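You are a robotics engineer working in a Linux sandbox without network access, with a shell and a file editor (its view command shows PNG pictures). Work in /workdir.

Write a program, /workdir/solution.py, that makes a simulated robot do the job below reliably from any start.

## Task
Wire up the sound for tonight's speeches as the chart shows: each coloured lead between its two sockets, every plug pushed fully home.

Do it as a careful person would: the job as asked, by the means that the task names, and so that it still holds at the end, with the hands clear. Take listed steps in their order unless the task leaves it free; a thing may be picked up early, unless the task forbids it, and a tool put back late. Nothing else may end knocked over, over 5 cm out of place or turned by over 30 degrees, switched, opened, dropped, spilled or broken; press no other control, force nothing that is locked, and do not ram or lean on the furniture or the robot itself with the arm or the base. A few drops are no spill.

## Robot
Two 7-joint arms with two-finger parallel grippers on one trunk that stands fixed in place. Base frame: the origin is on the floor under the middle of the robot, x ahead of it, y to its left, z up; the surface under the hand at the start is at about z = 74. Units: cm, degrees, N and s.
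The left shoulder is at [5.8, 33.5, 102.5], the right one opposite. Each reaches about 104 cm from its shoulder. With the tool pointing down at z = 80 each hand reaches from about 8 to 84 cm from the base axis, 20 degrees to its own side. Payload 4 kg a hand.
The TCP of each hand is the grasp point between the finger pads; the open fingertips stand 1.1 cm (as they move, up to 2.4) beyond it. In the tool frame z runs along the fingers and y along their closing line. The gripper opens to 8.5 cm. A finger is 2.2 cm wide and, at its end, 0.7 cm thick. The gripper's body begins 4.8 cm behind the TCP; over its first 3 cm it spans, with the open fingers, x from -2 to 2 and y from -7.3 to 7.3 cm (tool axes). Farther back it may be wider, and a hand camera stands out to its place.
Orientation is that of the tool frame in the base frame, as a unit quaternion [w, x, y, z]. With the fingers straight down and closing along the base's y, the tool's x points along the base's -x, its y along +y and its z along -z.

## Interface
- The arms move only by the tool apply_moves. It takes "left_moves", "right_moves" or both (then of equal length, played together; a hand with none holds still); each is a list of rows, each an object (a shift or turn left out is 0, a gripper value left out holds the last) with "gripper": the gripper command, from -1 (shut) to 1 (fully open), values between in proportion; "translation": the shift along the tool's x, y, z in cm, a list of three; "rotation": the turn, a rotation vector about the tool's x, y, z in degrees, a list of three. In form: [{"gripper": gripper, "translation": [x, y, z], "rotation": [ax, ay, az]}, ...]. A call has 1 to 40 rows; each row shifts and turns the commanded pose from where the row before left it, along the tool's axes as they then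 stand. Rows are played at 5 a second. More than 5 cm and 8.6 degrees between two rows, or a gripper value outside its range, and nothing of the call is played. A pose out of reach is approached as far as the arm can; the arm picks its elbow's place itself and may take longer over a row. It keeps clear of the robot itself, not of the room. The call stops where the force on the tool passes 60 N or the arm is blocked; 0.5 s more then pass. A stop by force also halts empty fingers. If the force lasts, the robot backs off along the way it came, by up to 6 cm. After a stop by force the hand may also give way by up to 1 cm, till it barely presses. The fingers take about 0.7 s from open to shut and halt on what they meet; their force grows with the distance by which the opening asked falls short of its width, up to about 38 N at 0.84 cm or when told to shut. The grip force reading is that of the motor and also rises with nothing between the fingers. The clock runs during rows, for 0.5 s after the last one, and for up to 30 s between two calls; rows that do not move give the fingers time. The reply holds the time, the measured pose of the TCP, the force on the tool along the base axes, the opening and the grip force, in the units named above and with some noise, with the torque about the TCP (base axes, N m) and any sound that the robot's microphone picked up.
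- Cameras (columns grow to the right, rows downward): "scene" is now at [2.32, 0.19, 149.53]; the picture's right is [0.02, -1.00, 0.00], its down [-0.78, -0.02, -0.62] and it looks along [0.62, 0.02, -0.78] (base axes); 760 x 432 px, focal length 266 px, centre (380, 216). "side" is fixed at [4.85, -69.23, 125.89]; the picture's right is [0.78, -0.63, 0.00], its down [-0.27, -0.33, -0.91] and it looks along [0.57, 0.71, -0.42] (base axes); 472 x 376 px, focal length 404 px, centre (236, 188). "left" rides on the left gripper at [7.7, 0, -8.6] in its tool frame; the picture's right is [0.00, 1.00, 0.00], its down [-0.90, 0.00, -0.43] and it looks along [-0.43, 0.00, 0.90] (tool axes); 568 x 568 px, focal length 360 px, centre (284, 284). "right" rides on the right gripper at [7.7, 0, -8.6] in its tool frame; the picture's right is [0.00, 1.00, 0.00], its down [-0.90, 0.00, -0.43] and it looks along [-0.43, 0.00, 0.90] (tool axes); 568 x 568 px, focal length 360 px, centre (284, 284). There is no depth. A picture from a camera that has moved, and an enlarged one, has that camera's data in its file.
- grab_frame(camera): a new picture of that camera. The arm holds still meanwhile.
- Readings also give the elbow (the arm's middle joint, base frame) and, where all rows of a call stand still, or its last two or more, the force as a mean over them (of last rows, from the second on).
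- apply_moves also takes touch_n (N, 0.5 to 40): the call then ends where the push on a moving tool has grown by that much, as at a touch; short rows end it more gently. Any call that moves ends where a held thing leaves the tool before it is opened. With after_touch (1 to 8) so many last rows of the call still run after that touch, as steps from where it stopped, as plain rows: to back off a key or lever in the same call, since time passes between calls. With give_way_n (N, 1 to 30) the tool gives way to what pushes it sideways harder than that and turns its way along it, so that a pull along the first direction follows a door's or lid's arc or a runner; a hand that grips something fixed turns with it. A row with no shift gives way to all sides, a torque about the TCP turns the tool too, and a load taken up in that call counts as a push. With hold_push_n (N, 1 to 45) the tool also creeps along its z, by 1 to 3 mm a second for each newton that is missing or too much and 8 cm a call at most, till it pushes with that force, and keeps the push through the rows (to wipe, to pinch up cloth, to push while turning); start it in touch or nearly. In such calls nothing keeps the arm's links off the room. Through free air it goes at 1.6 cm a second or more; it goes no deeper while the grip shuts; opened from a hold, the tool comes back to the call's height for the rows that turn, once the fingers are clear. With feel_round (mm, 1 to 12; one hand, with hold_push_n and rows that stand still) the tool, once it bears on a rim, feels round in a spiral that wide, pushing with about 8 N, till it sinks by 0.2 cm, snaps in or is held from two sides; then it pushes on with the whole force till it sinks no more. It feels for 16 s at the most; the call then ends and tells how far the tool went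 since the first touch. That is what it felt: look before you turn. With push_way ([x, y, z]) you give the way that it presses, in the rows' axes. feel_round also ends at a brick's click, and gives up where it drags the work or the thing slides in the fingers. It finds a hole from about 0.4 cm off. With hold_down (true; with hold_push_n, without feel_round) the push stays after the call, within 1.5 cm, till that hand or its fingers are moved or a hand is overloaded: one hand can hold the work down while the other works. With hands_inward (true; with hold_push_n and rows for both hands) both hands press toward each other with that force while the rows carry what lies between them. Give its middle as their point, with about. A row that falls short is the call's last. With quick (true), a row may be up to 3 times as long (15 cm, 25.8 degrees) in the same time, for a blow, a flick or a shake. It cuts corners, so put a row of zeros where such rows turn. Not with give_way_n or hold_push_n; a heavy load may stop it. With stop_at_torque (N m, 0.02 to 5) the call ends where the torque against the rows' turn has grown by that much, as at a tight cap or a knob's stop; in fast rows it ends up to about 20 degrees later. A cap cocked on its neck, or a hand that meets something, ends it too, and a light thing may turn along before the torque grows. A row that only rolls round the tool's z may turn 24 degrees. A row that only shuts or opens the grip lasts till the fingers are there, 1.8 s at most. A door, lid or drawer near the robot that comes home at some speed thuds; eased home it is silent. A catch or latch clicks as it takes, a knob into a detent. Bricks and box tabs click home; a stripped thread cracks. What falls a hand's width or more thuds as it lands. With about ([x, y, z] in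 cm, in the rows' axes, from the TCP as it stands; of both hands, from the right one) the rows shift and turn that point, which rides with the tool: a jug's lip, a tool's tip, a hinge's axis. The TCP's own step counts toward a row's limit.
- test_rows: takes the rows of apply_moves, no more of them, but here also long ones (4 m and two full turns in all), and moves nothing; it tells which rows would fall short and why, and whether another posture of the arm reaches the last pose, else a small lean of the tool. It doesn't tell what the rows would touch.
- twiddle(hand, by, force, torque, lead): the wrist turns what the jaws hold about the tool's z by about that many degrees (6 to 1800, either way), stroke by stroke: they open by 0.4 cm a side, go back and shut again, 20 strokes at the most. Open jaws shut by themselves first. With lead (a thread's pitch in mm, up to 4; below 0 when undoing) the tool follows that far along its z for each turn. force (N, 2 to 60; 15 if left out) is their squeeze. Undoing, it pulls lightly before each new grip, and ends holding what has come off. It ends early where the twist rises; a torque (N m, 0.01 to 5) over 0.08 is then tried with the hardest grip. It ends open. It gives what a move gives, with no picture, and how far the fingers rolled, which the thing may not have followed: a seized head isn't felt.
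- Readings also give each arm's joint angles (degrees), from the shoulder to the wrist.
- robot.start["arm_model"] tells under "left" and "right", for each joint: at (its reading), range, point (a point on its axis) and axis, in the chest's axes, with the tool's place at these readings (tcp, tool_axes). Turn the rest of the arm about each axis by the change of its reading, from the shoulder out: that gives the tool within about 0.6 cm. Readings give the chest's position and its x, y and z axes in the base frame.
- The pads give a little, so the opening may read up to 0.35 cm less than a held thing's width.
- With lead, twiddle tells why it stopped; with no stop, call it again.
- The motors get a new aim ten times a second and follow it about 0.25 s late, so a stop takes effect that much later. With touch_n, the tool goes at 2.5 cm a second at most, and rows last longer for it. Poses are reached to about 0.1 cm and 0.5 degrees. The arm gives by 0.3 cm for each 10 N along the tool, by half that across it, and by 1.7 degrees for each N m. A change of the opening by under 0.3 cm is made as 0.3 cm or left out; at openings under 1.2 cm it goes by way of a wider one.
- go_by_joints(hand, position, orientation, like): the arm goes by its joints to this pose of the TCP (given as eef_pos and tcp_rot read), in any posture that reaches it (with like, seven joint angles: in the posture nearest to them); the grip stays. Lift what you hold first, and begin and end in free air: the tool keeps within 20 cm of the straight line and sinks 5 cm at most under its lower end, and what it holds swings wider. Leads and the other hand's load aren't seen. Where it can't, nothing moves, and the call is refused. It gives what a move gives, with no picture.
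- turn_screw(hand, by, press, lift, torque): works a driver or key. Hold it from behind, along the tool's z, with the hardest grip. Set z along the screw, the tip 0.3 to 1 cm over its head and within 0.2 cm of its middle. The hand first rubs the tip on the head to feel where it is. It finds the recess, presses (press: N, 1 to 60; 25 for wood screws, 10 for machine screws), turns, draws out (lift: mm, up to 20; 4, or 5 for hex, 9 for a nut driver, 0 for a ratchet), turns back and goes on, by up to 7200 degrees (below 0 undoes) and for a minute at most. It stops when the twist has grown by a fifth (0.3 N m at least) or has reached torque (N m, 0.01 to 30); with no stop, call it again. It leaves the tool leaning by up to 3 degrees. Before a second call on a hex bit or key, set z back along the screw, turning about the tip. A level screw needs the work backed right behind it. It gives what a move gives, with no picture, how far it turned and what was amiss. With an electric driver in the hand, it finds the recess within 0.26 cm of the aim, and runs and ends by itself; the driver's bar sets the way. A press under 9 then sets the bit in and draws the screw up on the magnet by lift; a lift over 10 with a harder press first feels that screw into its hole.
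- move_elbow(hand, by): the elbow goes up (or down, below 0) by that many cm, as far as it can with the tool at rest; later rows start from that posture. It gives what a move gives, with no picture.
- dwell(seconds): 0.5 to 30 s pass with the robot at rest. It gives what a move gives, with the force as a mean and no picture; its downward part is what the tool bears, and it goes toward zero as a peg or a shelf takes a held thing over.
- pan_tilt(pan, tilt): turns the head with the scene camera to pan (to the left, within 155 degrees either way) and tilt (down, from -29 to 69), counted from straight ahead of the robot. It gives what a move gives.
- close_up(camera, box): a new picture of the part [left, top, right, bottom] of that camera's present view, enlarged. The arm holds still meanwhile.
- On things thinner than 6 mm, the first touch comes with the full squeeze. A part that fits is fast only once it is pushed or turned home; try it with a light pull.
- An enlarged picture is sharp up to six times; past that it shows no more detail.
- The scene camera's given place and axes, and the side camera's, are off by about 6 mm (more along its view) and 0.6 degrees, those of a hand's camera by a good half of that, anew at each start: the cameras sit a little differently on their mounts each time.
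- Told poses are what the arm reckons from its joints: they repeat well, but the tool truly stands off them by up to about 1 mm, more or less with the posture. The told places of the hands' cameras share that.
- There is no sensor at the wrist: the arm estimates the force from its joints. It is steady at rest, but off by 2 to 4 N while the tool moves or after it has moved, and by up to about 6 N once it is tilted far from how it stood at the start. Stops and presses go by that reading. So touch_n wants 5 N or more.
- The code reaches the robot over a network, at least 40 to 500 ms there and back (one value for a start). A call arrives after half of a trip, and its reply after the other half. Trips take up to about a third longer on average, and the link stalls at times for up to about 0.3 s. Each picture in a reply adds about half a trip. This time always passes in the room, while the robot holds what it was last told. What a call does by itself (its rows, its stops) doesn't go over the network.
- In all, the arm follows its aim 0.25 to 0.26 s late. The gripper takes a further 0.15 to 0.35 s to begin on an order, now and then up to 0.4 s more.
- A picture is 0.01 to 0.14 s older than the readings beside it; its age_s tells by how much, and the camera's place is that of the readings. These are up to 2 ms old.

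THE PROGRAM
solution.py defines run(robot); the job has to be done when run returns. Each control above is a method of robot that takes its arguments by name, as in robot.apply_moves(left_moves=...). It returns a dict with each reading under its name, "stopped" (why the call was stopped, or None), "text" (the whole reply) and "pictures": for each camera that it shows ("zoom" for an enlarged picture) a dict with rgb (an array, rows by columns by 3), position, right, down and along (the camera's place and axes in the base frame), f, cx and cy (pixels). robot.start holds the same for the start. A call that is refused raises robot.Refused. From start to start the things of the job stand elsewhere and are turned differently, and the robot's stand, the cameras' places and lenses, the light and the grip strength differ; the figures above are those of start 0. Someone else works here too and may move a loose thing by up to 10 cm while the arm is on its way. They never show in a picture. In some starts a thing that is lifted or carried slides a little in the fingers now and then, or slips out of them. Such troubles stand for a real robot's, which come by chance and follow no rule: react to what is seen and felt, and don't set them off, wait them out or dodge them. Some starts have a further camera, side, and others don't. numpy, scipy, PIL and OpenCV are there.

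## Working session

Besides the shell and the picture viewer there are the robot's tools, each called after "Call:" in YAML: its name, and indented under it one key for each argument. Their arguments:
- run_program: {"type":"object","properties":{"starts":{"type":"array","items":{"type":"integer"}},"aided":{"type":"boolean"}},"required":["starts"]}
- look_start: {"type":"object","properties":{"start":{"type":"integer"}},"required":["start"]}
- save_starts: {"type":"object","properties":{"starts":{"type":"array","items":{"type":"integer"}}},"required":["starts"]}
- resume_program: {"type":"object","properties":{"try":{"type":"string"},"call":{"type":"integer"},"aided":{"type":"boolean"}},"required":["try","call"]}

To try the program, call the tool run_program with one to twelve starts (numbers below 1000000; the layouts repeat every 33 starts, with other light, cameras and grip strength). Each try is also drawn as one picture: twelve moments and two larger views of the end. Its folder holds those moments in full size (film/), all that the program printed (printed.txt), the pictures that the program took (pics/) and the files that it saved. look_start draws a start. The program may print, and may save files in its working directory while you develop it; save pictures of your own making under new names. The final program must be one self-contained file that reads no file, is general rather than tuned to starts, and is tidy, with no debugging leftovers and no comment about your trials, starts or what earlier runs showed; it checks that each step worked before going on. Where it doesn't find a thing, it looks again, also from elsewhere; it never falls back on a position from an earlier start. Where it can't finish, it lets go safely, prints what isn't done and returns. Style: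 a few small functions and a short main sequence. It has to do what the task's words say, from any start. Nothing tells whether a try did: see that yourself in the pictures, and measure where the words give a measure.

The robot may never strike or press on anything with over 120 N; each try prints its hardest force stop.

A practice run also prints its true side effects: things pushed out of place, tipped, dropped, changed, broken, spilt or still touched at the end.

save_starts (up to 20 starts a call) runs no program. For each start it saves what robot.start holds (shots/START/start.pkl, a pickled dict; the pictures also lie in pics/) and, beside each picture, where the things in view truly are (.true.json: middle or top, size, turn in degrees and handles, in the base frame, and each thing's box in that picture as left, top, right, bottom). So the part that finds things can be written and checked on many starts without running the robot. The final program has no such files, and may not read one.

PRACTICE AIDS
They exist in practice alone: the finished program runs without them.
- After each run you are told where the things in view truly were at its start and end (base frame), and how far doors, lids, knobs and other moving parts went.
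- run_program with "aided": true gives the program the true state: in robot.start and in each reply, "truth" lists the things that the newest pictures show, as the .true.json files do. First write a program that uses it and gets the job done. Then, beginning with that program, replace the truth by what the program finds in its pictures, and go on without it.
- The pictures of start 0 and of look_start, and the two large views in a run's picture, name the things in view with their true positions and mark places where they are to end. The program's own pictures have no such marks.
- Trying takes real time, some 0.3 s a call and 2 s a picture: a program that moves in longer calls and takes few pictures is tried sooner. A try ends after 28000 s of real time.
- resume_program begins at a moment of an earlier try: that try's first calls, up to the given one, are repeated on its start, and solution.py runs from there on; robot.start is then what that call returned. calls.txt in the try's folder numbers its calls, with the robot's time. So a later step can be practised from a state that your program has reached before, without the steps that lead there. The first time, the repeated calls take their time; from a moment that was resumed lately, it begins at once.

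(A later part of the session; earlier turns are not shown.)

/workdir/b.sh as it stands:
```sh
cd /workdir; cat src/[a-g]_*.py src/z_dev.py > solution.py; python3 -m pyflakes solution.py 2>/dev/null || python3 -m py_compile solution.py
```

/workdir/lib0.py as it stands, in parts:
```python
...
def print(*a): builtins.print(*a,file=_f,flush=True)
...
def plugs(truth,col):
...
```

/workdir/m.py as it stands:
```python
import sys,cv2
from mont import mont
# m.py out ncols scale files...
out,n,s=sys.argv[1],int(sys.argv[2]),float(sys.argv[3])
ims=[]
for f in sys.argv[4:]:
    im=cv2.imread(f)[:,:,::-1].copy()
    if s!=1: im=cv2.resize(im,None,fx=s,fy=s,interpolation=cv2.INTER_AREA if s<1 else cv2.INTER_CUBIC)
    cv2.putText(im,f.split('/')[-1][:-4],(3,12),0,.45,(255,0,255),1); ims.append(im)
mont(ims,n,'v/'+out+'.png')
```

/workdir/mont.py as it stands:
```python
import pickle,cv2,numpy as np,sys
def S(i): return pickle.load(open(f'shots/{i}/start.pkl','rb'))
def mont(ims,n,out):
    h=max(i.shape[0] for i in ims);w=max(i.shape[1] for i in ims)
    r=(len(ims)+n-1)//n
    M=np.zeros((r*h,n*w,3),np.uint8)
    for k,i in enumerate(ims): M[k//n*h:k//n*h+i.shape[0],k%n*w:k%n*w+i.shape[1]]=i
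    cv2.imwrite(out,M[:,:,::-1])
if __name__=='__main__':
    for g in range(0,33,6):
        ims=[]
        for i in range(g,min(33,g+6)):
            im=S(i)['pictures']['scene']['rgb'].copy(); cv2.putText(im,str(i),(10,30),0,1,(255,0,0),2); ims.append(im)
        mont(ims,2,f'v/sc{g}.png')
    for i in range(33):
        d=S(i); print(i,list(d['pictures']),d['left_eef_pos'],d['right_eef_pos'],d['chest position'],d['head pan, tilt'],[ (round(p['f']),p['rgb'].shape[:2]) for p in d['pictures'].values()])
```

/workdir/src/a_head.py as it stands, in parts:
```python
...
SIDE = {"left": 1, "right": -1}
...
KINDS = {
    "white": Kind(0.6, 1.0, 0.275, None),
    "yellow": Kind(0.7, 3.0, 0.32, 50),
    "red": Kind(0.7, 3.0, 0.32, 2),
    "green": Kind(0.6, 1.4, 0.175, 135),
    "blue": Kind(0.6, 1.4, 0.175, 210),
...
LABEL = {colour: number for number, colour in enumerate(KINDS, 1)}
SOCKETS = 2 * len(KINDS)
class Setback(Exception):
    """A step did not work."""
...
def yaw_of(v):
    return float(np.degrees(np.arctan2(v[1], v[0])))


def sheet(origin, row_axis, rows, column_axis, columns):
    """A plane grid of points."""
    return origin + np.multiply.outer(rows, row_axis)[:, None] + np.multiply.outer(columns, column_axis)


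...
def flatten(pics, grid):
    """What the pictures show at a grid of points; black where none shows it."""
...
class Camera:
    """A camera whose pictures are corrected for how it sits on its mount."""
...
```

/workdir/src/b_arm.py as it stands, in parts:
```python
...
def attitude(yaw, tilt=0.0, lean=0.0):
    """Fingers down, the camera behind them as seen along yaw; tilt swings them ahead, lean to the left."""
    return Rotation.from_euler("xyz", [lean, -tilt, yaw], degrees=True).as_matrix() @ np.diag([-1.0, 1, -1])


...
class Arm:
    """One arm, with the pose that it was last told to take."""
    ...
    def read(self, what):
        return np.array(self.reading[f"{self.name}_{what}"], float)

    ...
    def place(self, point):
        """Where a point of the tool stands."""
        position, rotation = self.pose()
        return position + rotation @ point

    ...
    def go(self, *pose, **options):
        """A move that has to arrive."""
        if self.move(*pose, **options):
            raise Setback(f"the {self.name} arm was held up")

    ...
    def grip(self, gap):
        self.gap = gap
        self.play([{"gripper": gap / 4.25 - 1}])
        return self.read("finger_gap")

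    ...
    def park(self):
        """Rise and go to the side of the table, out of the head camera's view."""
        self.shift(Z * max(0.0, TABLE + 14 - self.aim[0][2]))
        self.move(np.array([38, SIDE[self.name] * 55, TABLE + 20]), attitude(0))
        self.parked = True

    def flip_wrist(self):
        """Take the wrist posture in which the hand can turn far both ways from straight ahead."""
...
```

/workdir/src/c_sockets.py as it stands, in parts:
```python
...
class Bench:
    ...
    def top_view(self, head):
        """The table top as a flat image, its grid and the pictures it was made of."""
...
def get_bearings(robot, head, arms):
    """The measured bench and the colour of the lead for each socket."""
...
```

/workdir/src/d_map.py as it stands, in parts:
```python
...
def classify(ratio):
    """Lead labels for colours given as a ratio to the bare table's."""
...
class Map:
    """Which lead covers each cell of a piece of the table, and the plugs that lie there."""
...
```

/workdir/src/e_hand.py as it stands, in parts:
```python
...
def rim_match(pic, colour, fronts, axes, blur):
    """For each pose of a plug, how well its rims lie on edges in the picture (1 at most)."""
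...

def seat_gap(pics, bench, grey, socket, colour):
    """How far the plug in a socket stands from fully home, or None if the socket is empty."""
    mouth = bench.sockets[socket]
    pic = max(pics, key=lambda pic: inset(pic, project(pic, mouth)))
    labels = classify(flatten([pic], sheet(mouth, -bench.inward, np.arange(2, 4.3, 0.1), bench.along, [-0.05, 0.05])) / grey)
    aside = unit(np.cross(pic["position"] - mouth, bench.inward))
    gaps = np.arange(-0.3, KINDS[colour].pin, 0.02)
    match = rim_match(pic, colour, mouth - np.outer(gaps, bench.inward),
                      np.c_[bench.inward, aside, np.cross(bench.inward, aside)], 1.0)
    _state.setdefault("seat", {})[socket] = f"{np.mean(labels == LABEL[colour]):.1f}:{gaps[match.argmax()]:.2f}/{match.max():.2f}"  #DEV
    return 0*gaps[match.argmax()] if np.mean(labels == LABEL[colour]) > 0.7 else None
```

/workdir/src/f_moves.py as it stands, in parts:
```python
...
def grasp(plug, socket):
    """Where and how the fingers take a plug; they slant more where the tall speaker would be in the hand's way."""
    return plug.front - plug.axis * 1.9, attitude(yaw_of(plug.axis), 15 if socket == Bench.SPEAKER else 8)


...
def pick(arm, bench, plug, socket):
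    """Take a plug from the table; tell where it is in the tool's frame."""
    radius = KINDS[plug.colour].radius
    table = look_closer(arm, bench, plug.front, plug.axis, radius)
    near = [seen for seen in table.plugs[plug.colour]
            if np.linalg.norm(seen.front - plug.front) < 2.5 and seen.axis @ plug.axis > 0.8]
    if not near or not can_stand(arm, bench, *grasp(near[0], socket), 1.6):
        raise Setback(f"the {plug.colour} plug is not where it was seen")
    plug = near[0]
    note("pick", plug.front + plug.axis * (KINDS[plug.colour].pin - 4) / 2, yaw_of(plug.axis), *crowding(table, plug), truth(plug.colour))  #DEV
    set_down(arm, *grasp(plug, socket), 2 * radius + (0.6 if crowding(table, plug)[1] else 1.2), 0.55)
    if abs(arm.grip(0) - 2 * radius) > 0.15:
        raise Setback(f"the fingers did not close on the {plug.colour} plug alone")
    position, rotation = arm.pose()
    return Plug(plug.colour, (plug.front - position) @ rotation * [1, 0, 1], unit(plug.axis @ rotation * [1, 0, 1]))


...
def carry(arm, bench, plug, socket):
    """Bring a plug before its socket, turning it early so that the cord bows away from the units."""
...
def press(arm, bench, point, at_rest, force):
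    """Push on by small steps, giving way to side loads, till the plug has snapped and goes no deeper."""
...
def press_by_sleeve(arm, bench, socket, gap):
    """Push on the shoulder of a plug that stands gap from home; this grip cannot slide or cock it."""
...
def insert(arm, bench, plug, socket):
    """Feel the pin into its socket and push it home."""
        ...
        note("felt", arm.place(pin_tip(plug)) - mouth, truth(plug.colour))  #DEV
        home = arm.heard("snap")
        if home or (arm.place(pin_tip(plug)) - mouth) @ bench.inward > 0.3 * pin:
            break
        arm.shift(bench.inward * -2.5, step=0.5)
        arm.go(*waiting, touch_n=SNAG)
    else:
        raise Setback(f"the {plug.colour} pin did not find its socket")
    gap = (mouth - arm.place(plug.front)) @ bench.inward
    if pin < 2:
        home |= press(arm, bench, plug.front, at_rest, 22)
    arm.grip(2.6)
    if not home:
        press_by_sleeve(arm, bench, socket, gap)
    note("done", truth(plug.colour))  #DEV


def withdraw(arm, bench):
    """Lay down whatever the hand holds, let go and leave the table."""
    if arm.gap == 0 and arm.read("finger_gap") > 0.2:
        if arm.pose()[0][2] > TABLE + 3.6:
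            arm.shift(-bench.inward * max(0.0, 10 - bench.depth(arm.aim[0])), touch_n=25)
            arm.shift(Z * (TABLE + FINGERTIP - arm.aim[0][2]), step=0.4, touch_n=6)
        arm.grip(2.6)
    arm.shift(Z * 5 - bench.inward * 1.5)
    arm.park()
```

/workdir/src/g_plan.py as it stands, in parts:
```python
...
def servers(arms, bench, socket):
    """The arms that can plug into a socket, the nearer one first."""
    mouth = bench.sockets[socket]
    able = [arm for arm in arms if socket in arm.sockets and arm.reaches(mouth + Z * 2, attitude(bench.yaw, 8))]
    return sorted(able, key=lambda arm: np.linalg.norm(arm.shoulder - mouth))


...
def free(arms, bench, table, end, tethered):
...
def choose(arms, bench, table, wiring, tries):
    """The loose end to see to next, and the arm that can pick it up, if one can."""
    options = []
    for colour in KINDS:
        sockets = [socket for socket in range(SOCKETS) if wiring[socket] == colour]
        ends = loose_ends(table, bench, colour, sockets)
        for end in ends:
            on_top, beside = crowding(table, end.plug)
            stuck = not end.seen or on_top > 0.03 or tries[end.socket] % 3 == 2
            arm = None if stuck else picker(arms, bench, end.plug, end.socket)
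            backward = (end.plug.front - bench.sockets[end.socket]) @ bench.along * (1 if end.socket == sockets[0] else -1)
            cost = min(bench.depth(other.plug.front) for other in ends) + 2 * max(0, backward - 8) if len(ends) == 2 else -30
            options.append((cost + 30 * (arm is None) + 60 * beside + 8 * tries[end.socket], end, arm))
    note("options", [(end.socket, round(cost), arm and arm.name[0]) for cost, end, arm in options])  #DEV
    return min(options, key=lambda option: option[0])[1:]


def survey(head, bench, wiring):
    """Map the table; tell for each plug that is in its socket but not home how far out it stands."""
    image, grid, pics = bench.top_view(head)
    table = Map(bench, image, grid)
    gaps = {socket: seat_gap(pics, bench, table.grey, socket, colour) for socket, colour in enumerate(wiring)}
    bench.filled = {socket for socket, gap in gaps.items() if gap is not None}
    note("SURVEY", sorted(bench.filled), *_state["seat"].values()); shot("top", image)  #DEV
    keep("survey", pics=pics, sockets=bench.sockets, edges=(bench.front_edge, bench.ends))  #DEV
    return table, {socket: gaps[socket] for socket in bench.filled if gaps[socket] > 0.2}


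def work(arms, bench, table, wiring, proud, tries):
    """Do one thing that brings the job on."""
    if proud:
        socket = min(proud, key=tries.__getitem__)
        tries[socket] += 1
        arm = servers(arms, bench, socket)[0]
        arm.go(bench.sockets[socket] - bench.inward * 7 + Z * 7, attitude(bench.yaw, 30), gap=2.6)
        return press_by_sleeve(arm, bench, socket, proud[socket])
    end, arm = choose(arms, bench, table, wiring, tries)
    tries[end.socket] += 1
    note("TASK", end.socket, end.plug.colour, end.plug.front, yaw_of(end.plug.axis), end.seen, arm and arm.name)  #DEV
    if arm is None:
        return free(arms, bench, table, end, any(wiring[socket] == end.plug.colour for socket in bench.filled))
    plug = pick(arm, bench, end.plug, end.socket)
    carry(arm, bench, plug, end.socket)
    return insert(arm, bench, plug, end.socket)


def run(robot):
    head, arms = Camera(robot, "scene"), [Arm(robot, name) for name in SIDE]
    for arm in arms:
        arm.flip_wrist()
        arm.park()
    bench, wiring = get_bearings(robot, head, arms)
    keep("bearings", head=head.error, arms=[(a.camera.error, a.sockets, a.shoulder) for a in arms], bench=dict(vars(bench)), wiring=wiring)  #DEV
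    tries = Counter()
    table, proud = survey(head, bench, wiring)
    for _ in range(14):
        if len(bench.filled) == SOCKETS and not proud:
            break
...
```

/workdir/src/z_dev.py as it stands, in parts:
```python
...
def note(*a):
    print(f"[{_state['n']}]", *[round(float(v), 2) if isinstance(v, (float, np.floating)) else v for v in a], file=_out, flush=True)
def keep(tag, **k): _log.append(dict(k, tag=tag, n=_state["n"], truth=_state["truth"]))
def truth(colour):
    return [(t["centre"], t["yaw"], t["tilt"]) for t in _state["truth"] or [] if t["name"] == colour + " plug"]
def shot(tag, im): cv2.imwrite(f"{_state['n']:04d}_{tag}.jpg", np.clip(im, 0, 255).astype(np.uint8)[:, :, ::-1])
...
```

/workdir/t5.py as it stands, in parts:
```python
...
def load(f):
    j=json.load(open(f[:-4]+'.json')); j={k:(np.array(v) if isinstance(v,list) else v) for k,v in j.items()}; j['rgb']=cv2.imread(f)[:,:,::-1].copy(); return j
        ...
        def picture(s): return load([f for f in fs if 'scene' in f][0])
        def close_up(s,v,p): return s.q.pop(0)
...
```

```bash
cd /workdir; grep "^\[" runs/013_start8/out.txt | cut -c1-220 | tail -n +4
```

```text
[58] SURVEY [] 0.0:-0.30/0.29 0.0:-0.20/0.31 0.0:2.96/0.39 0.0:-0.10/0.38 0.0:1.26/0.26 0.0:2.96/0.46 0.0:0.20/0.24 0.0:-0.06/0.31 0.0:1.38/0.33 0.0:1.34/0.29
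[58] options [(0, 34, None), (1, 74, None), (2, 10, 'l'), (3, 122, None), (5, 54, 'l'), (7, 19, 'r'), (4, 41, 'l'), (8, 15, 'r'), (6, 90, 'l'), (9, 21, 'r')]
[58] TASK 2 yellow [54.03  5.59 74.5 ] 90.06 True left
[60] pick [53.83  5.09 74.7 ] 90.0 0.02 0.0 [([53.8, 4.9, 74.7], -180.0, 90), ([54.5, -35.7, 74.7], 1.0, 90)]
[65] down -0.04
[72] held [-0.16 -0.3   0.05  1.5 ] 0.86
[74] aligned [60.36 22.94 77.27] [64.52 22.99 77.21] [([60.4, 22.9, 77.2], 78.0, 91), ([51.8, -9.1, 74.7], -161.0, 90)]
[75] felt [ 1.75  0.08 -0.05] [([62.8, 23.0, 77.2], 86.0, 91), ([51.8, -9.1, 74.7], -161.0, 90)]
[77] sleeve
[93] done [([64.0, 23.0, 77.2], 87.0, 90), ([51.5, -8.8, 74.7], -172.0, 90)]
[99] SURVEY [2] 0.0:-0.14/0.30 0.0:0.08/0.32 1.0:-0.10/0.62 0.0:-0.08/0.38 0.0:1.32/0.32 0.0:2.88/0.43 0.0:1.34/0.26 0.0:-0.12/0.31 0.0:1.38/0.36 0.0:1.38/0.33
[99] options [(0, 34, None), (1, 74, None), (3, -18, 'l'), (5, 54, 'l'), (7, 19, 'r'), (4, 41, 'l'), (8, 15, 'r'), (6, 90, 'l'), (9, 21, 'r')]
[99] TASK 3 yellow [51.85 -9.44 74.5 ] -79.94 True left
[101] pick [51.51 -9.08 74.7 ] -81.0 0.0 0.14 [([64.0, 23.0, 77.2], 87.0, 90), ([51.5, -8.8, 74.7], -172.0, 90)]
[104] down 0.18
[111] held [-0.13 -0.3   0.01  1.2 ] 0.86
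[114] aligned [60.31 12.43 77.25] [64.51 12.51 77.22] [([64.0, 23.0, 77.2], 88.0, 90), ([60.3, 12.4, 77.2], -97.0, 91)]
[115] felt [ 1.73  0.01 -0.08] [([64.0, 23.0, 77.2], 88.0, 90), ([62.8, 12.5, 77.1], -95.0, 91)]
[117] sleeve
[133] done [([64.0, 23.0, 77.2], 88.0, 90), ([64.0, 12.5, 77.2], -91.0, 90)]
[139] SURVEY [2, 3] 0.0:-0.10/0.30 0.0:-0.24/0.32 1.0:-0.10/0.62 1.0:-0.12/0.61 0.0:1.28/0.25 0.0:2.96/0.42 0.1:0.02/0.26 0.0:2.92/0.34 0.0:1.38/0.34 0.0:-0.08/0.27
[139] options [(0, 34, None), (1, 74, None), (5, 54, 'l'), (7, 17, 'r'), (4, 41, 'l'), (8, 15, 'r'), (6, 90, 'l'), (9, 21, 'r')]
[139] TASK 8 green [ 49.97 -35.81  74.5 ] -83.94 True right
[141] pick [ 49.74 -34.46  74.6 ] -86.0 0.0 0.0 [([45.2, 26.5, 74.6], 7.0, 90), ([49.7, -34.4, 74.6], -179.0, 90)]
[145] down -0.05
[152] held [-0.1   0.05 -0.03 -1.5 ] 0.78
[155] aligned [ 61.09 -29.72  77.23] [ 64.58 -29.7   77.22] [([45.3, 23.4, 74.6], 1.0, 90), ([60.9, -29.7, 77.3], -60.0, 88)]
[156] felt [ 1.35 -0.08 -0.1 ] [([45.3, 22.4, 74.6], 2.0, 90), ([63.1, -29.8, 77.3], -63.0, 88)]
[165] done [([45.3, 22.3, 74.6], 2.0, 90), ([63.2, -29.8, 77.2], -91.0, 90)]
[171] SURVEY [2, 3, 8] 0.0:-0.24/0.33 0.0:0.12/0.32 1.0:-0.10/0.62 1.0:-0.12/0.63 0.0:1.28/0.27 0.0:2.96/0.45 0.1:1.34/0.24 0.0:2.96/0.33 1.0:0.12/0.52 0.0:-0.08/0.26
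[171] options [(0, 34, None), (1, 74, None), (5, 54, 'l'), (7, 54, None), (4, -30, 'l'), (6, 90, 'l'), (9, 21, 'r')]
[171] TASK 4 green [45.43 23.78 74.5 ] 91.06 True left
[173] pick [45.27 22.43 74.6 ] 92.0 0.01 0.0 [([45.3, 22.3, 74.6], 2.0, 90), ([63.2, -29.8, 77.2], -91.0, 90)]
[176] down -0.04
[183] held [-0.08 -0.1   0.04  0.3 ] 0.69
[186] aligned [61.07  6.46 77.21] [64.51  6.51 77.22] [([61.0, 6.4, 77.2], -86.0, 91), ([63.2, -29.8, 77.2], -93.0, 90)]
[187] felt [ 0.96 -0.02 -0.04] [([62.7, 6.4, 77.2], -92.0, 89), ([63.2, -29.8, 77.2], -94.0, 90)]
[197] done [([63.2, 6.5, 77.2], -92.0, 90), ([63.2, -29.8, 77.2], -94.0, 90)]
[203] SURVEY [2, 3, 4, 8] 0.0:-0.30/0.31 0.0:0.10/0.26 1.0:-0.10/0.62 1.0:-0.18/0.62 1.0:0.02/0.52 0.0:2.88/0.44 0.0:1.36/0.22 0.0:2.96/0.33 1.0:0.08/0.50 0.0:-0.12/0.28
[203] options [(0, 34, None), (1, 74, None), (5, 54, 'l'), (7, 12, 'r'), (6, 90, 'l'), (9, 28, 'r')]
[203] TASK 7 red [ 49.99 -18.01  74.5 ] -93.94 True right
[205] pick [ 49.82 -17.56  74.7 ] -94.0 0.0 0.0 [([52.5, 29.1, 74.7], 176.0, 90), ([49.9, -17.4, 74.7], -4.0, 90)]
[209] down -0.04
[216] held [-0.12 -0.1   0.01 -0.3 ] 0.77
[219] aligned [ 60.32 -17.88  77.23] [ 64.54 -17.89  77.22] [([51.8, 20.6, 74.7], -13.0, 90), ([60.3, -18.0, 77.3], 88.0, 90)]
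[220] felt [ 1.89  0.04 -0.07] [([51.8, 20.3, 74.7], -11.0, 90), ([62.9, -18.0, 77.2], 87.0, 89)]
[222] sleeve
[236] done [([51.7, 20.0, 74.7], -8.0, 90), ([64.0, -18.0, 77.2], 90.0, 90)]
[242] SURVEY [2, 3, 4, 7, 8] 0.0:-0.26/0.29 0.0:0.06/0.28 1.0:-0.12/0.62 1.0:-0.14/0.60 1.0:-0.02/0.53 0.0:2.96/0.45 0.1:1.32/0.25 1.0:-0.14/0.69 1.0:0.12/0.51 0.0:-0.10/0.23
[242] options [(0, 34, None), (1, 74, None), (5, 0, None), (6, 90, 'l'), (9, 28, 'r')]
[242] TASK 5 red [52.05 20.81 74.5 ] 79.06 True None
[242] drag left [50.18 10.97 74.5 ] 9.59 [ -7.   -12.12   0.  ]
[248] down 0.0
[261] SURVEY [2, 3, 4, 7, 8] 0.0:-0.30/0.29 0.0:0.10/0.31 1.0:-0.10/0.62 1.0:-0.12/0.62 1.0:-0.02/0.52 0.0:2.94/0.45 0.0:1.34/0.27 1.0:-0.14/0.68 1.0:0.10/0.49 0.0:1.38/0.28
[261] options [(0, 34, None), (1, 74, None), (5, -22, 'l'), (6, 90, 'l'), (9, 31, 'r')]
[261] TASK 5 red [45.46  8.58 74.5 ] 75.06 True left
[263] pick [45.15  8.1  74.7 ] 76.0 0.01 0.0 [([45.1, 7.9, 74.7], 162.0, 90), ([64.0, -18.0, 77.2], 91.0, 90)]
[267] down -0.06
[274] held [-0.16 -0.25  0.03 -2.1 ] 0.82
[279] aligned [60.27  0.52 77.17] [64.5   0.51 77.22] [([60.3, 0.5, 77.2], -80.0, 91), ([64.0, -18.0, 77.2], 91.0, 90)]
[280] felt [ 1.77 -0.   -0.11] [([62.8, 0.5, 77.2], -87.0, 91), ([64.0, -18.0, 77.2], 91.0, 90)]
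[282] sleeve
[298] done [([64.0, 0.5, 77.2], -90.0, 90), ([64.0, -18.0, 77.2], 91.0, 90)]
[304] SURVEY [2, 3, 4, 5, 7, 8] 0.0:-0.18/0.32 0.0:-0.30/0.27 1.0:-0.10/0.62 1.0:-0.18/0.62 1.0:-0.02/0.50 1.0:-0.04/0.66 0.0:0.14/0.24 1.0:-0.14/0.67 1.0:0.20/0.49 0.0:-0.08/0.30
[304] options [(0, 34, None), (1, 74, None), (6, 90, 'l'), (9, 21, 'r')]
[304] TASK 9 blue [ 43.19 -20.9   74.5 ] -78.94 True right
[306] pick [ 42.83 -19.59  74.6 ] -79.0 0.03 0.0 [([37.8, 35.2, 74.6], 7.0, 90), ([42.8, -19.5, 74.6], -170.0, 90)]
[309] down -0.04
[316] held [-0.14 -0.15  0.   -0.3 ] 0.77
[319] aligned [ 61.2  -36.14  77.29] [ 64.61 -36.11  77.22] [([39.4, 9.2, 74.6], 5.0, 90), ([61.2, -36.2, 77.3], 120.0, 90)]
[320] felt [ 0.83  0.02 -0.02] [([39.5, 8.5, 74.6], 7.0, 90), ([62.7, -36.2, 77.2], 116.0, 91)]
[328] done [([39.5, 8.4, 74.6], 8.0, 90), ([63.2, -36.2, 77.2], 113.0, 91)]
[334] SURVEY [2, 3, 4, 5, 7, 8, 9] 0.0:0.98/0.28 0.0:-0.22/0.28 1.0:-0.12/0.61 1.0:-0.12/0.62 1.0:-0.02/0.51 1.0:-0.10/0.67 0.1:0.16/0.28 1.0:0.02/0.66 1.0:0.20/0.52 1.0:0.04/0.44
[334] options [(0, 34, None), (1, 74, None), (6, -30, 'r')]
[334] TASK 6 blue [39.51  9.87 74.5 ] 96.06 True right
[336] pick [39.49  8.56 74.6 ] 97.0 0.03 0.04 [([39.5, 8.4, 74.6], 8.0, 90), ([63.2, -36.2, 77.2], 113.0, 91)]
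[339] down -0.0
[346] held [-0.06 -0.2  -0.04 -1.2 ] 0.76
[350] aligned [61.02 -5.34 77.19] [64.49 -5.38 77.22] [([61.1, -5.4, 77.2], -89.0, 90), ([63.2, -36.2, 77.2], 111.0, 91)]
[351] felt [ 0.89 -0.08 -0.02] [([62.7, -5.5, 77.2], -86.0, 91), ([63.2, -36.2, 77.2], 110.0, 90)]
[361] done [([63.2, -5.5, 77.2], -88.0, 90), ([63.2, -36.2, 77.2], 110.0, 90)]
[367] SURVEY [2, 3, 4, 5, 6, 7, 8, 9] 0.1:-0.24/0.28 0.0:0.10/0.28 1.0:-0.10/0.61 1.0:-0.12/0.62 1.0:-0.08/0.49 1.0:-0.04/0.66 1.0:0.04/0.52 1.0:-0.14/0.68 1.0:0.12/0.52 1.0:-0.02/0.42
[367] options [(0, 34, None), (1, 74, None)]
[367] TASK 0 white [59.21 44.14 74.5 ] 91.06 True None
[367] rake left [59.29 39.8  74.5 ] 3.92 0 8 0
[372] down -0.05
[380] SURVEY [2, 3, 4, 5, 6, 7, 8, 9] 0.1:-0.16/0.30 0.0:-0.22/0.28 1.0:-0.10/0.62 1.0:-0.12/0.62 1.0:-0.02/0.52 1.0:-0.04/0.66 1.0:0.02/0.52 1.0:-0.14/0.68 1.0:0.20/0.51 1.0:-0.04/0.42
[380] options [(0, 16, 'l'), (1, 78, None)]
[380] TASK 0 white [54.21 43.98 74.5 ] 95.06 True left
[382] pick [54.01 42.33 74.6 ] 98.0 0.0 0.0 [([54.1, 42.1, 74.6], -178.0, 90), ([56.2, 3.7, 74.6], 3.0, 90)]
[385] down -0.02
[392] held [-0.13 -0.15  0.01 -0.3 ] 0.69
[394] aligned [61.34 40.44 77.19] [64.53 40.49 77.21] [([61.3, 40.4, 77.2], -137.0, 90), ([54.1, 10.1, 74.6], -155.0, 90)]
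[395] felt [ 0.99  0.03 -0.01] [([63.0, 40.5, 77.2], -156.0, 89), ([54.1, 10.1, 74.6], -156.0, 90)]
[403] done [([63.0, 40.5, 77.2], -141.0, 89), ([54.1, 10.1, 74.6], -156.0, 90)]
[409] SURVEY [0, 2, 3, 4, 5, 6, 7, 8, 9] 1.0:-0.06/0.40 0.0:0.10/0.34 1.0:-0.10/0.62 1.0:-0.18/0.62 1.0:-0.02/0.49 1.0:-0.10/0.68 1.0:-0.04/0.55 1.0:-0.18/0.63 1.0:0.16/0.53 1.0:0.04/0.43
[409] options [(1, -30, 'l')]
[409] TASK 1 white [55.06  8.73 74.5 ] -64.94 True left
[411] pick [54.16  9.93 74.6 ] -67.0 0.0 0.01 [([63.0, 40.5, 77.2], -141.0, 89), ([54.1, 10.1, 74.6], -156.0, 90)]
[415] down -0.03
[422] held [-0.14 -0.25  0.05  0.6 ] 0.74
[425] aligned [61.37 30.   77.2 ] [64.52 29.98 77.21] [([63.0, 40.5, 77.2], -91.0, 90), ([61.4, 29.9, 77.1], -92.0, 91)]
[426] felt [0.7  0.08 0.03] [([63.0, 40.5, 77.2], -78.0, 90), ([62.8, 30.0, 77.2], -90.0, 90)]
[434] done [([63.0, 40.5, 77.2], -73.0, 90), ([63.0, 30.0, 77.2], -90.0, 90)]
[440] SURVEY [0, 1, 2, 3, 4, 5, 6, 7, 8, 9] 1.0:-0.06/0.45 1.0:-0.18/0.53 1.0:-0.10/0.61 1.0:-0.20/0.63 1.0:-0.08/0.52 1.0:-0.10/0.68 1.0:-0.04/0.53 1.0:0.02/0.65 1.0:0.16/0.52 1.0:0.04/0.45
[440] END real 879
```

```bash
cd /workdir && python3 m.py a 3 0.5 runs/013_start8/0*_top.jpg; python3 - <<'EOF'
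import pickle,cv2
from mont import mont
L=[e for e in pickle.load(open('runs/013_start8/log.pkl','rb')) if e['tag']=='survey']
a,b=[p['rgb'] for p in L[-1]['pics']]
mont([cv2.resize(x,None,fx=3,fy=3,interpolation=cv2.INTER_CUBIC) for x in (a[40:130,330:],b[40:130,10:440])],1,'v/b.png')
EOF
```

```text
(no output)
```

View /workdir/v/a.png

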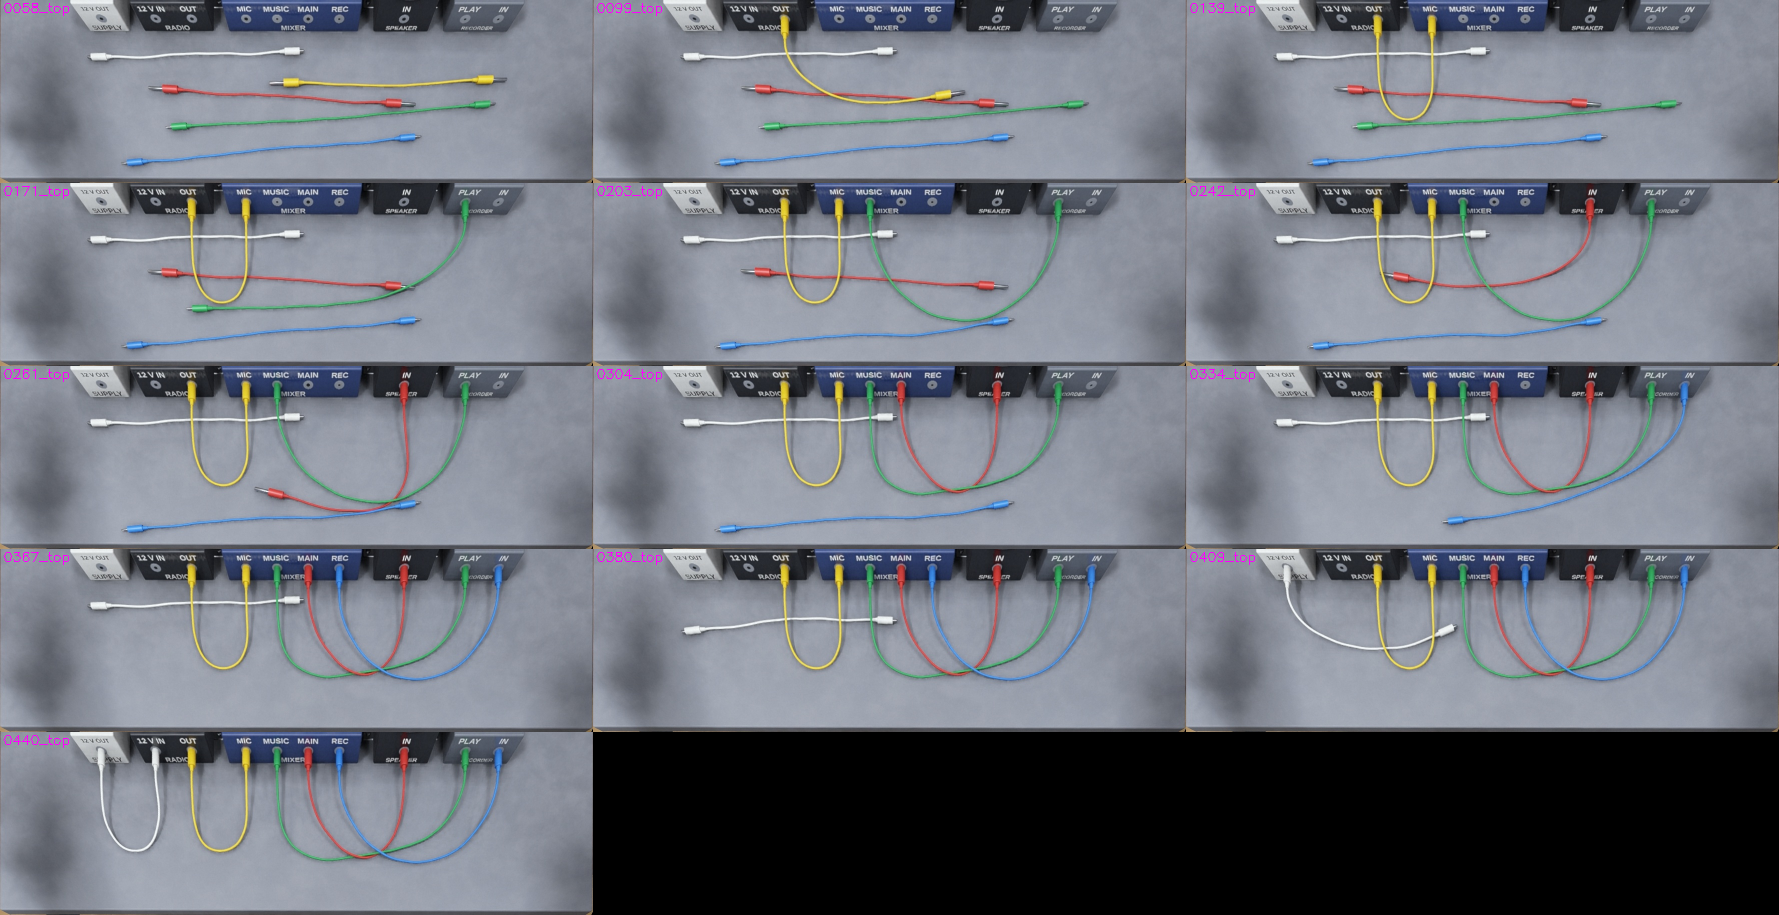

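View /workdir/v/b.png

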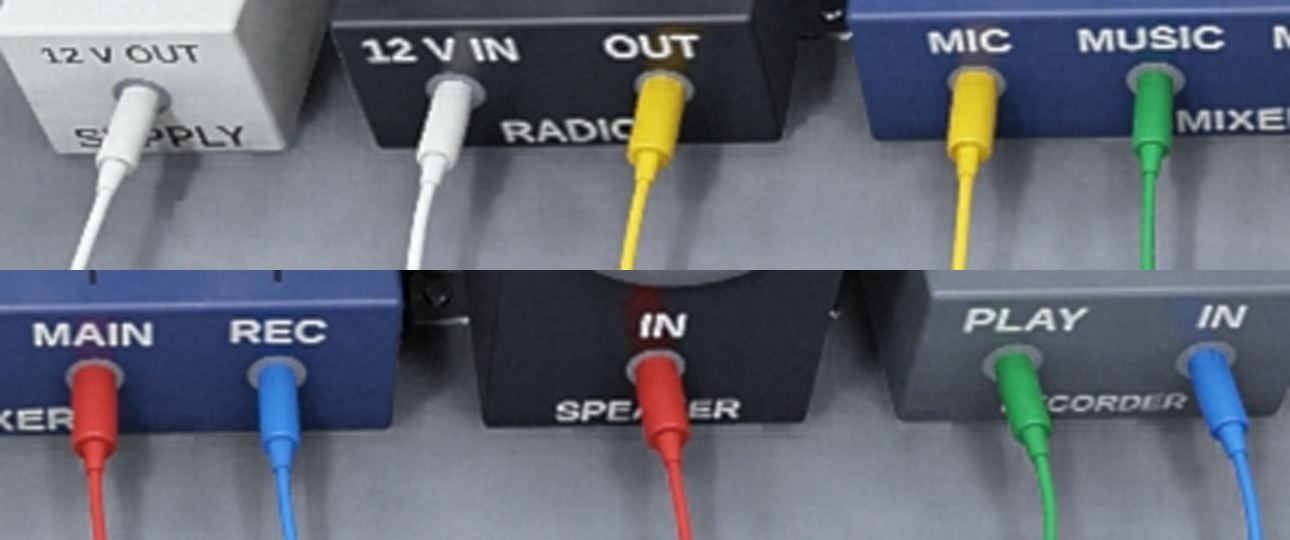

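```bash
cd /workdir && python3 - <<'EOF'
s=open('src/e_hand.py').read()
a=s.index('def seat_gap')
s=s[:a]+'''def occupied(pics, bench, table, socket, colour):
    """Whether the head camera shows a plug of that colour sticking out of a socket."""
    plug = sheet(bench.sockets[socket], -bench.inward, np.arange(2, 4.3, 0.1), bench.along, [-0.05, 0.05])
    return np.mean(classify(flatten(pics, plug) / table.grey) == LABEL[colour]) > 0.7


def seat_gap(arm, bench, socket, colour):
    """Measure with the hand camera how far the plug in a socket stands from fully home."""
    mouth = arm.sockets[socket]
    arm.go(mouth - bench.inward * 6.5 + Z * 5.5, attitude(bench.yaw, 30), gap=3.2)
    area = sheet(mouth, -bench.inward, [-2, KINDS[colour].pin + 5], bench.along, [-1, 1])
    pic = arm.camera.close_up(arm.camera.picture(), area)
    gaps, aside = np.mgrid[-0.3:KINDS[colour].pin:0.01, -0.2:0.2:0.02].reshape(2, -1, 1)
    match = rim_match(pic, colour, mouth - gaps * bench.inward + aside * bench.along, np.c_[bench.inward, bench.along, Z], 2.5)
    note("gap", socket, gaps[match.argmax(), 0], aside[match.argmax(), 0], match.max(), truth(colour))  #DEV
    keep("seat", pic=pic, mouth=mouth, colour=colour, yaw=bench.yaw)  #DEV
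    if match.max() < 0.35:
        raise Setback(f"the {colour} plug did not stay in its socket")
    return gaps[match.argmax(), 0]


'''
open('src/e_hand.py','w').write(s)
s=open('src/f_moves.py').read()
a=s.index('    gap = (mouth - arm.place(plug.front))'); b=s.index('def withdraw')
s=s[:a]+'''    if pin < 2:
        home |= press(arm, bench, plug.front, at_rest, 22)
    arm.grip(2.6)
    return home


def make_fast(arm, bench, socket, colour, snapped):
    """See to it that the plug in a socket is fully home."""
    for pushes in range(4):
        gap = seat_gap(arm, bench, socket, colour)
        if gap < 0.15 and (snapped or pushes):
            return
        if pushes < 3:
            press_by_sleeve(arm, bench, socket, gap)
    raise Setback(f"the {colour} plug does not go fully home")


'''+s[b:]
s=s.replace("    plug = near[0]\n","    plug = near[0]._replace(front=near[0].front - near[0].axis * radius / 3)  # seen from behind, its top juts out\n")
s=s.replace("plug.axis * 1.9,","plug.axis * 1.75,")
open('src/f_moves.py','w').write(s)
s=open('src/g_plan.py').read()
s=s.replace("on_top > 0.03","on_top > 0.05").replace("cost + 30 * (arm is None) + 60 * beside","cost + 30 * stuck + 40 * beside")
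a=s.index('def survey')
s=s[:a]+'''def survey(head, bench, wiring):
    """Map the table and note which sockets have their plugs."""
    image, grid, pics = bench.top_view(head)
    table = Map(bench, image, grid)
    bench.filled = {socket for socket, colour in enumerate(wiring) if occupied(pics, bench, table, socket, colour)}
    note("SURVEY", sorted(bench.filled)); shot("top", image)  #DEV
    keep("survey", pics=pics)  #DEV
    return table


def plug_in_next(arms, bench, table, wiring, tries):
    """Plug in one loose end, or free one so that it can be picked up."""
    end, arm = choose(arms, bench, table, wiring, tries)
    colour = end.plug.colour
    tries[end.socket] += 1
    note("TASK", end.socket, end.plug.colour, end.plug.front, yaw_of(end.plug.axis), end.seen, arm and arm.name)  #DEV
    if arm is None:
        free(arms, bench, table, end, any(wiring[socket] == colour for socket in bench.filled))
    else:
        plug = pick(arm, bench, end.plug, end.socket)
        carry(arm, bench, plug, end.socket)
        make_fast(arm, bench, end.socket, colour, insert(arm, bench, plug, end.socket))


def check_all(arms, bench, wiring):
    """Go over all the plugs once more."""
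    for arm in arms:
        for socket, colour in enumerate(wiring):
            if servers(arms, bench, socket)[0] is arm:
                make_fast(arm, bench, socket, colour, True)
        withdraw(arm, bench)


def run(robot):
    head, arms = Camera(robot, "scene"), [Arm(robot, name) for name in SIDE]
    for arm in arms:
        arm.flip_wrist()
        arm.park()
    bench, wiring = get_bearings(robot, head, arms)
    keep("bearings", head=head.error, arms=[(a.camera.error, a.sockets, a.shoulder) for a in arms], bench=dict(vars(bench)), wiring=wiring)  #DEV
    tries = Counter()
    for _ in range(24):
        try:
            table = survey(head, bench, wiring)
            if len(bench.filled) == SOCKETS:
                check_all(arms, bench, wiring)
                break
            plug_in_next(arms, bench, table, wiring, tries)
        except Setback as setback:
            print(f"Trying again: {setback}.")
            note("SETBACK", setback)  #DEV
        for arm in arms:
            if not arm.parked:
                withdraw(arm, bench)
    print("filled", sorted(bench.filled), dict(tries))
'''
open('src/g_plan.py','w').write(s)
EOF
sh b.sh
```

```text
(no output)
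```

Call:
run_program:
  starts: [0,6,20,21]
  aided: true

```text
start 0: the program ran to its end; ended at 2427 s after 1937 calls; force stops 1, the hardest at 68 N; side effects: none; picture: runs/014_start0/film.png
truly, at the start (base frame, cm): white lead middle [56.3, 14.9, 74.4]; white plug middle [51.0, 33.5, 74.6], turned -161.0 degrees; white plug middle [61.4, -3.6, 74.6], turned 16.0 degrees; yellow lead middle [56.3, -8.4, 74.5]; yellow plug middle [60.9, 11.2, 74.7], turned 166.0 degrees; yellow plug middle [57.4, -28.1, 74.7], turned 15.0 degrees; red lead middle [50.5, 2.2, 74.3]; red plug middle [50.7, 25.5, 74.7], turned 5.0 degrees; red plug middle [48.6, -21.0, 74.7], turned 176.0 degrees; green lead middle [54.2, 12.5, 74.2]; green plug middle [50.9, 42.5, 74.6], turned 12.0 degrees; green plug middle [61.8, -16.4, 74.6], turned -160.0 degrees; blue lead middle [45.7, -7.1, 74.3]; blue plug middle [46.4, 20.4, 74.6], turned 178.0 degrees; blue plug middle [44.8, -34.5, 74.6], turned -1.0 degrees
truly, at the end (base frame, cm): white lead middle [53.0, 34.5, 75.7]; white plug middle [62.9, 40.5, 77.2], turned 91.0 degrees; white plug middle [63.0, 30.0, 77.2], turned 90.0 degrees; yellow lead middle [54.6, 20.6, 75.7]; yellow plug middle [64.0, 23.0, 77.2], turned 90.0 degrees; yellow plug middle [64.0, 12.5, 77.2], turned 91.0 degrees; red lead middle [51.8, -9.3, 75.7]; red plug middle [64.0, 0.5, 77.2], turned 90.0 degrees; red plug middle [64.0, -18.0, 77.2], turned 90.0 degrees; green lead middle [50.6, -9.3, 75.3]; green plug middle [63.2, 6.5, 77.2], turned -92.0 degrees; green plug middle [63.2, -29.8, 77.2], turned -89.0 degrees; blue lead middle [50.7, -20.9, 75.3]; blue plug middle [63.2, -5.5, 77.2], turned -83.0 degrees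; blue plug middle [63.2, -36.2, 77.2], turned 94.0 degrees
Trying again: a lead lies where the fingers cannot get at it.
Trying again: the blue plug does not go fully home.
Trying again: the blue plug does not go fully home.
Trying again: the green plug does not go fully home.
Trying again: the blue plug does not go fully home.
Trying again: the blue plug does not go fully home.
Trying again: the red plug does not go fully home.
Trying again: the blue plug does not go fully home.
Trying again: the blue plug does not go fully home.
Trying again: the red plug does not go fully home.
Trying again: the blue plug does not go fully home.
Trying again: the red plug does not go fully home.
Trying again: the blue plug does not go fully home.
filled [0, 1, 2, 3, 4, 5, 6, 7, 8, 9] {8: 4, 2: 2, 0: 1, 1: 1, 9: 1, 6: 1, 3: 2, 7: 1, 5: 1, 4: 1}

start 6: the program ran to its end; ended at 854 s after 523 calls; force stops 0; side effects: none; picture: runs/014_start6/film.png
truly, at the start (base frame, cm): white lead middle [53.7, 18.2, 74.3]; white plug middle [51.6, 37.4, 74.6], turned -175.0 degrees; white plug middle [55.5, -1.0, 74.6], turned 5.0 degrees; yellow lead middle [50.3, -3.0, 74.3]; yellow plug middle [46.6, 16.7, 74.7], turned 180.0 degrees; yellow plug middle [54.7, -22.7, 74.7], turned 4.0 degrees; red lead middle [47.3, 9.7, 74.4]; red plug middle [47.1, 33.0, 74.7], turned 1.0 degrees; red plug middle [47.0, -13.6, 74.7], turned -178.0 degrees; green lead middle [54.3, -5.4, 74.5]; green plug middle [58.8, 24.6, 74.6], turned -2.0 degrees; green plug middle [53.5, -35.5, 74.6], turned -176.0 degrees; blue lead middle [38.6, 2.9, 74.3]; blue plug middle [43.8, 29.9, 74.6], turned 168.0 degrees; blue plug middle [33.0, -24.1, 74.6], turned -11.0 degrees
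truly, at the end (base frame, cm): white lead middle [47.8, 30.0, 75.7]; white plug middle [58.0, 35.5, 77.2], turned -89.0 degrees; white plug middle [58.0, 25.0, 77.2], turned -87.0 degrees; yellow lead middle [48.4, 11.3, 75.5]; yellow plug middle [59.0, 18.0, 77.2], turned 89.0 degrees; yellow plug middle [59.0, 7.5, 77.2], turned -91.0 degrees; red lead middle [47.5, -14.2, 75.5]; red plug middle [58.9, -4.5, 77.2], turned 89.0 degrees; red plug middle [59.0, -23.0, 77.2], turned 91.0 degrees; green lead middle [47.5, -12.6, 75.1]; green plug middle [58.2, 1.5, 77.2], turned -89.0 degrees; green plug middle [58.2, -34.8, 77.2], turned -93.0 degrees; blue lead middle [45.6, -26.1, 75.3]; blue plug middle [58.1, -10.5, 77.2], turned -96.0 degrees; blue plug middle [58.2, -41.2, 77.2], turned 93.0 degrees
filled [0, 1, 2, 3, 4, 5, 6, 7, 8, 9] {8: 1, 4: 2, 0: 1, 1: 1, 2: 1, 3: 1, 7: 1, 5: 2, 9: 1, 6: 1}

start 20: the program ran to its end; ended at 1035 s after 607 calls; force stops 0; side effects: none; picture: runs/014_start20/film.png
truly, at the start (base frame, cm): white lead middle [55.9, 0.1, 74.3]; white plug middle [54.6, 19.3, 74.6], turned -179.0 degrees; white plug middle [57.0, -19.1, 74.6], turned 4.0 degrees; yellow lead middle [53.7, -17.9, 74.3]; yellow plug middle [55.0, 2.4, 74.7], turned 177.0 degrees; yellow plug middle [52.9, -38.2, 74.7], turned -2.0 degrees; red lead middle [46.8, -3.5, 74.3]; red plug middle [49.6, 19.7, 74.7], turned 172.0 degrees; red plug middle [43.7, -26.6, 74.7], turned -7.0 degrees; green lead middle [50.6, -19.3, 74.6]; green plug middle [56.7, 10.5, 74.8], turned -22.0 degrees; green plug middle [45.3, -49.3, 74.6], turned 171.0 degrees; blue lead middle [36.2, -14.9, 74.3]; blue plug middle [34.9, 12.5, 74.6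], turned -178.0 degrees; blue plug middle [37.3, -42.4, 74.6], turned 3.0 degrees
truly, at the end (base frame, cm): white lead middle [47.6, 19.7, 75.4]; white plug middle [58.0, 25.5, 77.2], turned -91.0 degrees; white plug middle [57.5, 15.0, 76.8], turned -87.0 degrees; yellow lead middle [49.5, -1.8, 76.5]; yellow plug middle [59.0, 8.0, 77.2], turned -90.0 degrees; yellow plug middle [59.0, -2.5, 77.2], turned -89.0 degrees; red lead middle [44.6, -30.1, 75.0]; red plug middle [44.3, -11.1, 74.7], turned -19.0 degrees; red plug middle [59.0, -33.0, 77.2], turned -99.0 degrees; green lead middle [45.9, -24.2, 75.3]; green plug middle [58.2, -8.5, 77.2], turned -90.0 degrees; green plug middle [58.2, -44.8, 77.2], turned -90.0 degrees; blue lead middle [45.6, -35.7, 75.3]; blue plug middle [58.2, -20.5, 77.2], turned -8.0 degrees; blue plug middle [58.2, -51.2, 77.2], turned 92.0 degrees
Trying again: the white plug does not go fully home.
Trying again: the right arm was held up.
Trying again: a lead lies where the fingers cannot get at it.
Trying again: the right arm was held up.
Trying again: the right arm was held up.
Trying again: the right arm was held up.
Trying again: a lead lies where the fingers cannot get at it.
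Trying again: a lead lies where the fingers cannot get at it.
Trying again: a lead lies where the fingers cannot get at it.
Trying again: a lead lies where the fingers cannot get at it.
Trying again: a lead lies where the fingers cannot get at it.
Trying again: a lead lies where the fingers cannot get at it.
filled [0, 1, 2, 3, 4, 6, 7, 8, 9] {8: 1, 4: 2, 0: 2, 2: 2, 3: 1, 1: 1, 7: 1, 5: 12, 9: 1, 6: 1}

start 21: the program ran to its end; ended at 923 s after 580 calls; force stops 2, the hardest at 81 N; side effects: none; picture: runs/014_start21/film.png
truly, at the start (base frame, cm): white lead middle [41.4, 15.3, 74.5]; white plug middle [46.7, 32.6, 74.6], turned -4.0 degrees; white plug middle [27.5, 6.9, 73.1], turned 158.0 degrees; yellow lead middle [47.4, -6.3, 74.5]; yellow plug middle [37.5, 9.8, 75.3], turned -61.0 degrees; yellow plug middle [43.2, -23.3, 75.1], turned 74.0 degrees; red lead middle [47.8, 7.2, 74.5]; red plug middle [50.1, 29.8, 74.7], turned -6.0 degrees; red plug middle [36.3, -11.3, 74.7], turned 127.0 degrees; green lead middle [45.3, -8.4, 74.2]; green plug middle [41.7, 21.9, 74.6], turned 7.0 degrees; green plug middle [49.1, -38.7, 74.6], turned -174.0 degrees; blue lead middle [39.4, 0.8, 74.3]; blue plug middle [35.9, 28.0, 74.6], turned -173.0 degrees; blue plug middle [42.7, -26.5, 74.6], turned 9.0 degrees
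truly, at the end (base frame, cm): white lead middle [39.4, 43.9, 75.4]; white plug middle [57.7, 45.5, 77.3], turned -102.0 degrees; white plug middle [26.8, 43.4, 64.9], turned 176.0 degrees; yellow lead middle [47.8, 22.6, 75.6]; yellow plug middle [59.0, 28.0, 77.2], turned -90.0 degrees; yellow plug middle [59.0, 17.5, 77.2], turned -90.0 degrees; red lead middle [51.8, -8.1, 75.3]; red plug middle [59.0, 5.5, 77.2], turned 86.0 degrees; red plug middle [59.0, -13.0, 77.2], turned -89.0 degrees; green lead middle [45.5, -7.1, 75.1]; green plug middle [58.2, 11.5, 77.2], turned -86.0 degrees; green plug middle [58.2, -24.8, 77.2], turned -90.0 degrees; blue lead middle [46.1, -15.1, 75.3]; blue plug middle [58.2, -0.5, 77.2], turned -87.0 degrees; blue plug middle [58.2, -31.2, 77.2], turned -93.0 degrees
Trying again: the left arm was held up.
Trying again: the left arm was held up.
Trying again: a lead lies where the fingers cannot get at it.
Trying again: the left arm was held up.
Trying again: the white cord is not where it was seen.
Trying again: the white cord is not where it was seen.
Trying again: the white cord is not where it was seen.
Trying again: the white cord is not where it was seen.
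Trying again: the white cord is not where it was seen.
Trying again: the white cord is not where it was seen.
Trying again: the white cord is not where it was seen.
Trying again: the white cord is not where it was seen.
filled [0, 2, 3, 4, 5, 6, 7, 8, 9] {7: 2, 5: 1, 0: 1, 1: 11, 2: 4, 4: 1, 8: 1, 9: 1, 6: 1, 3: 1}
```

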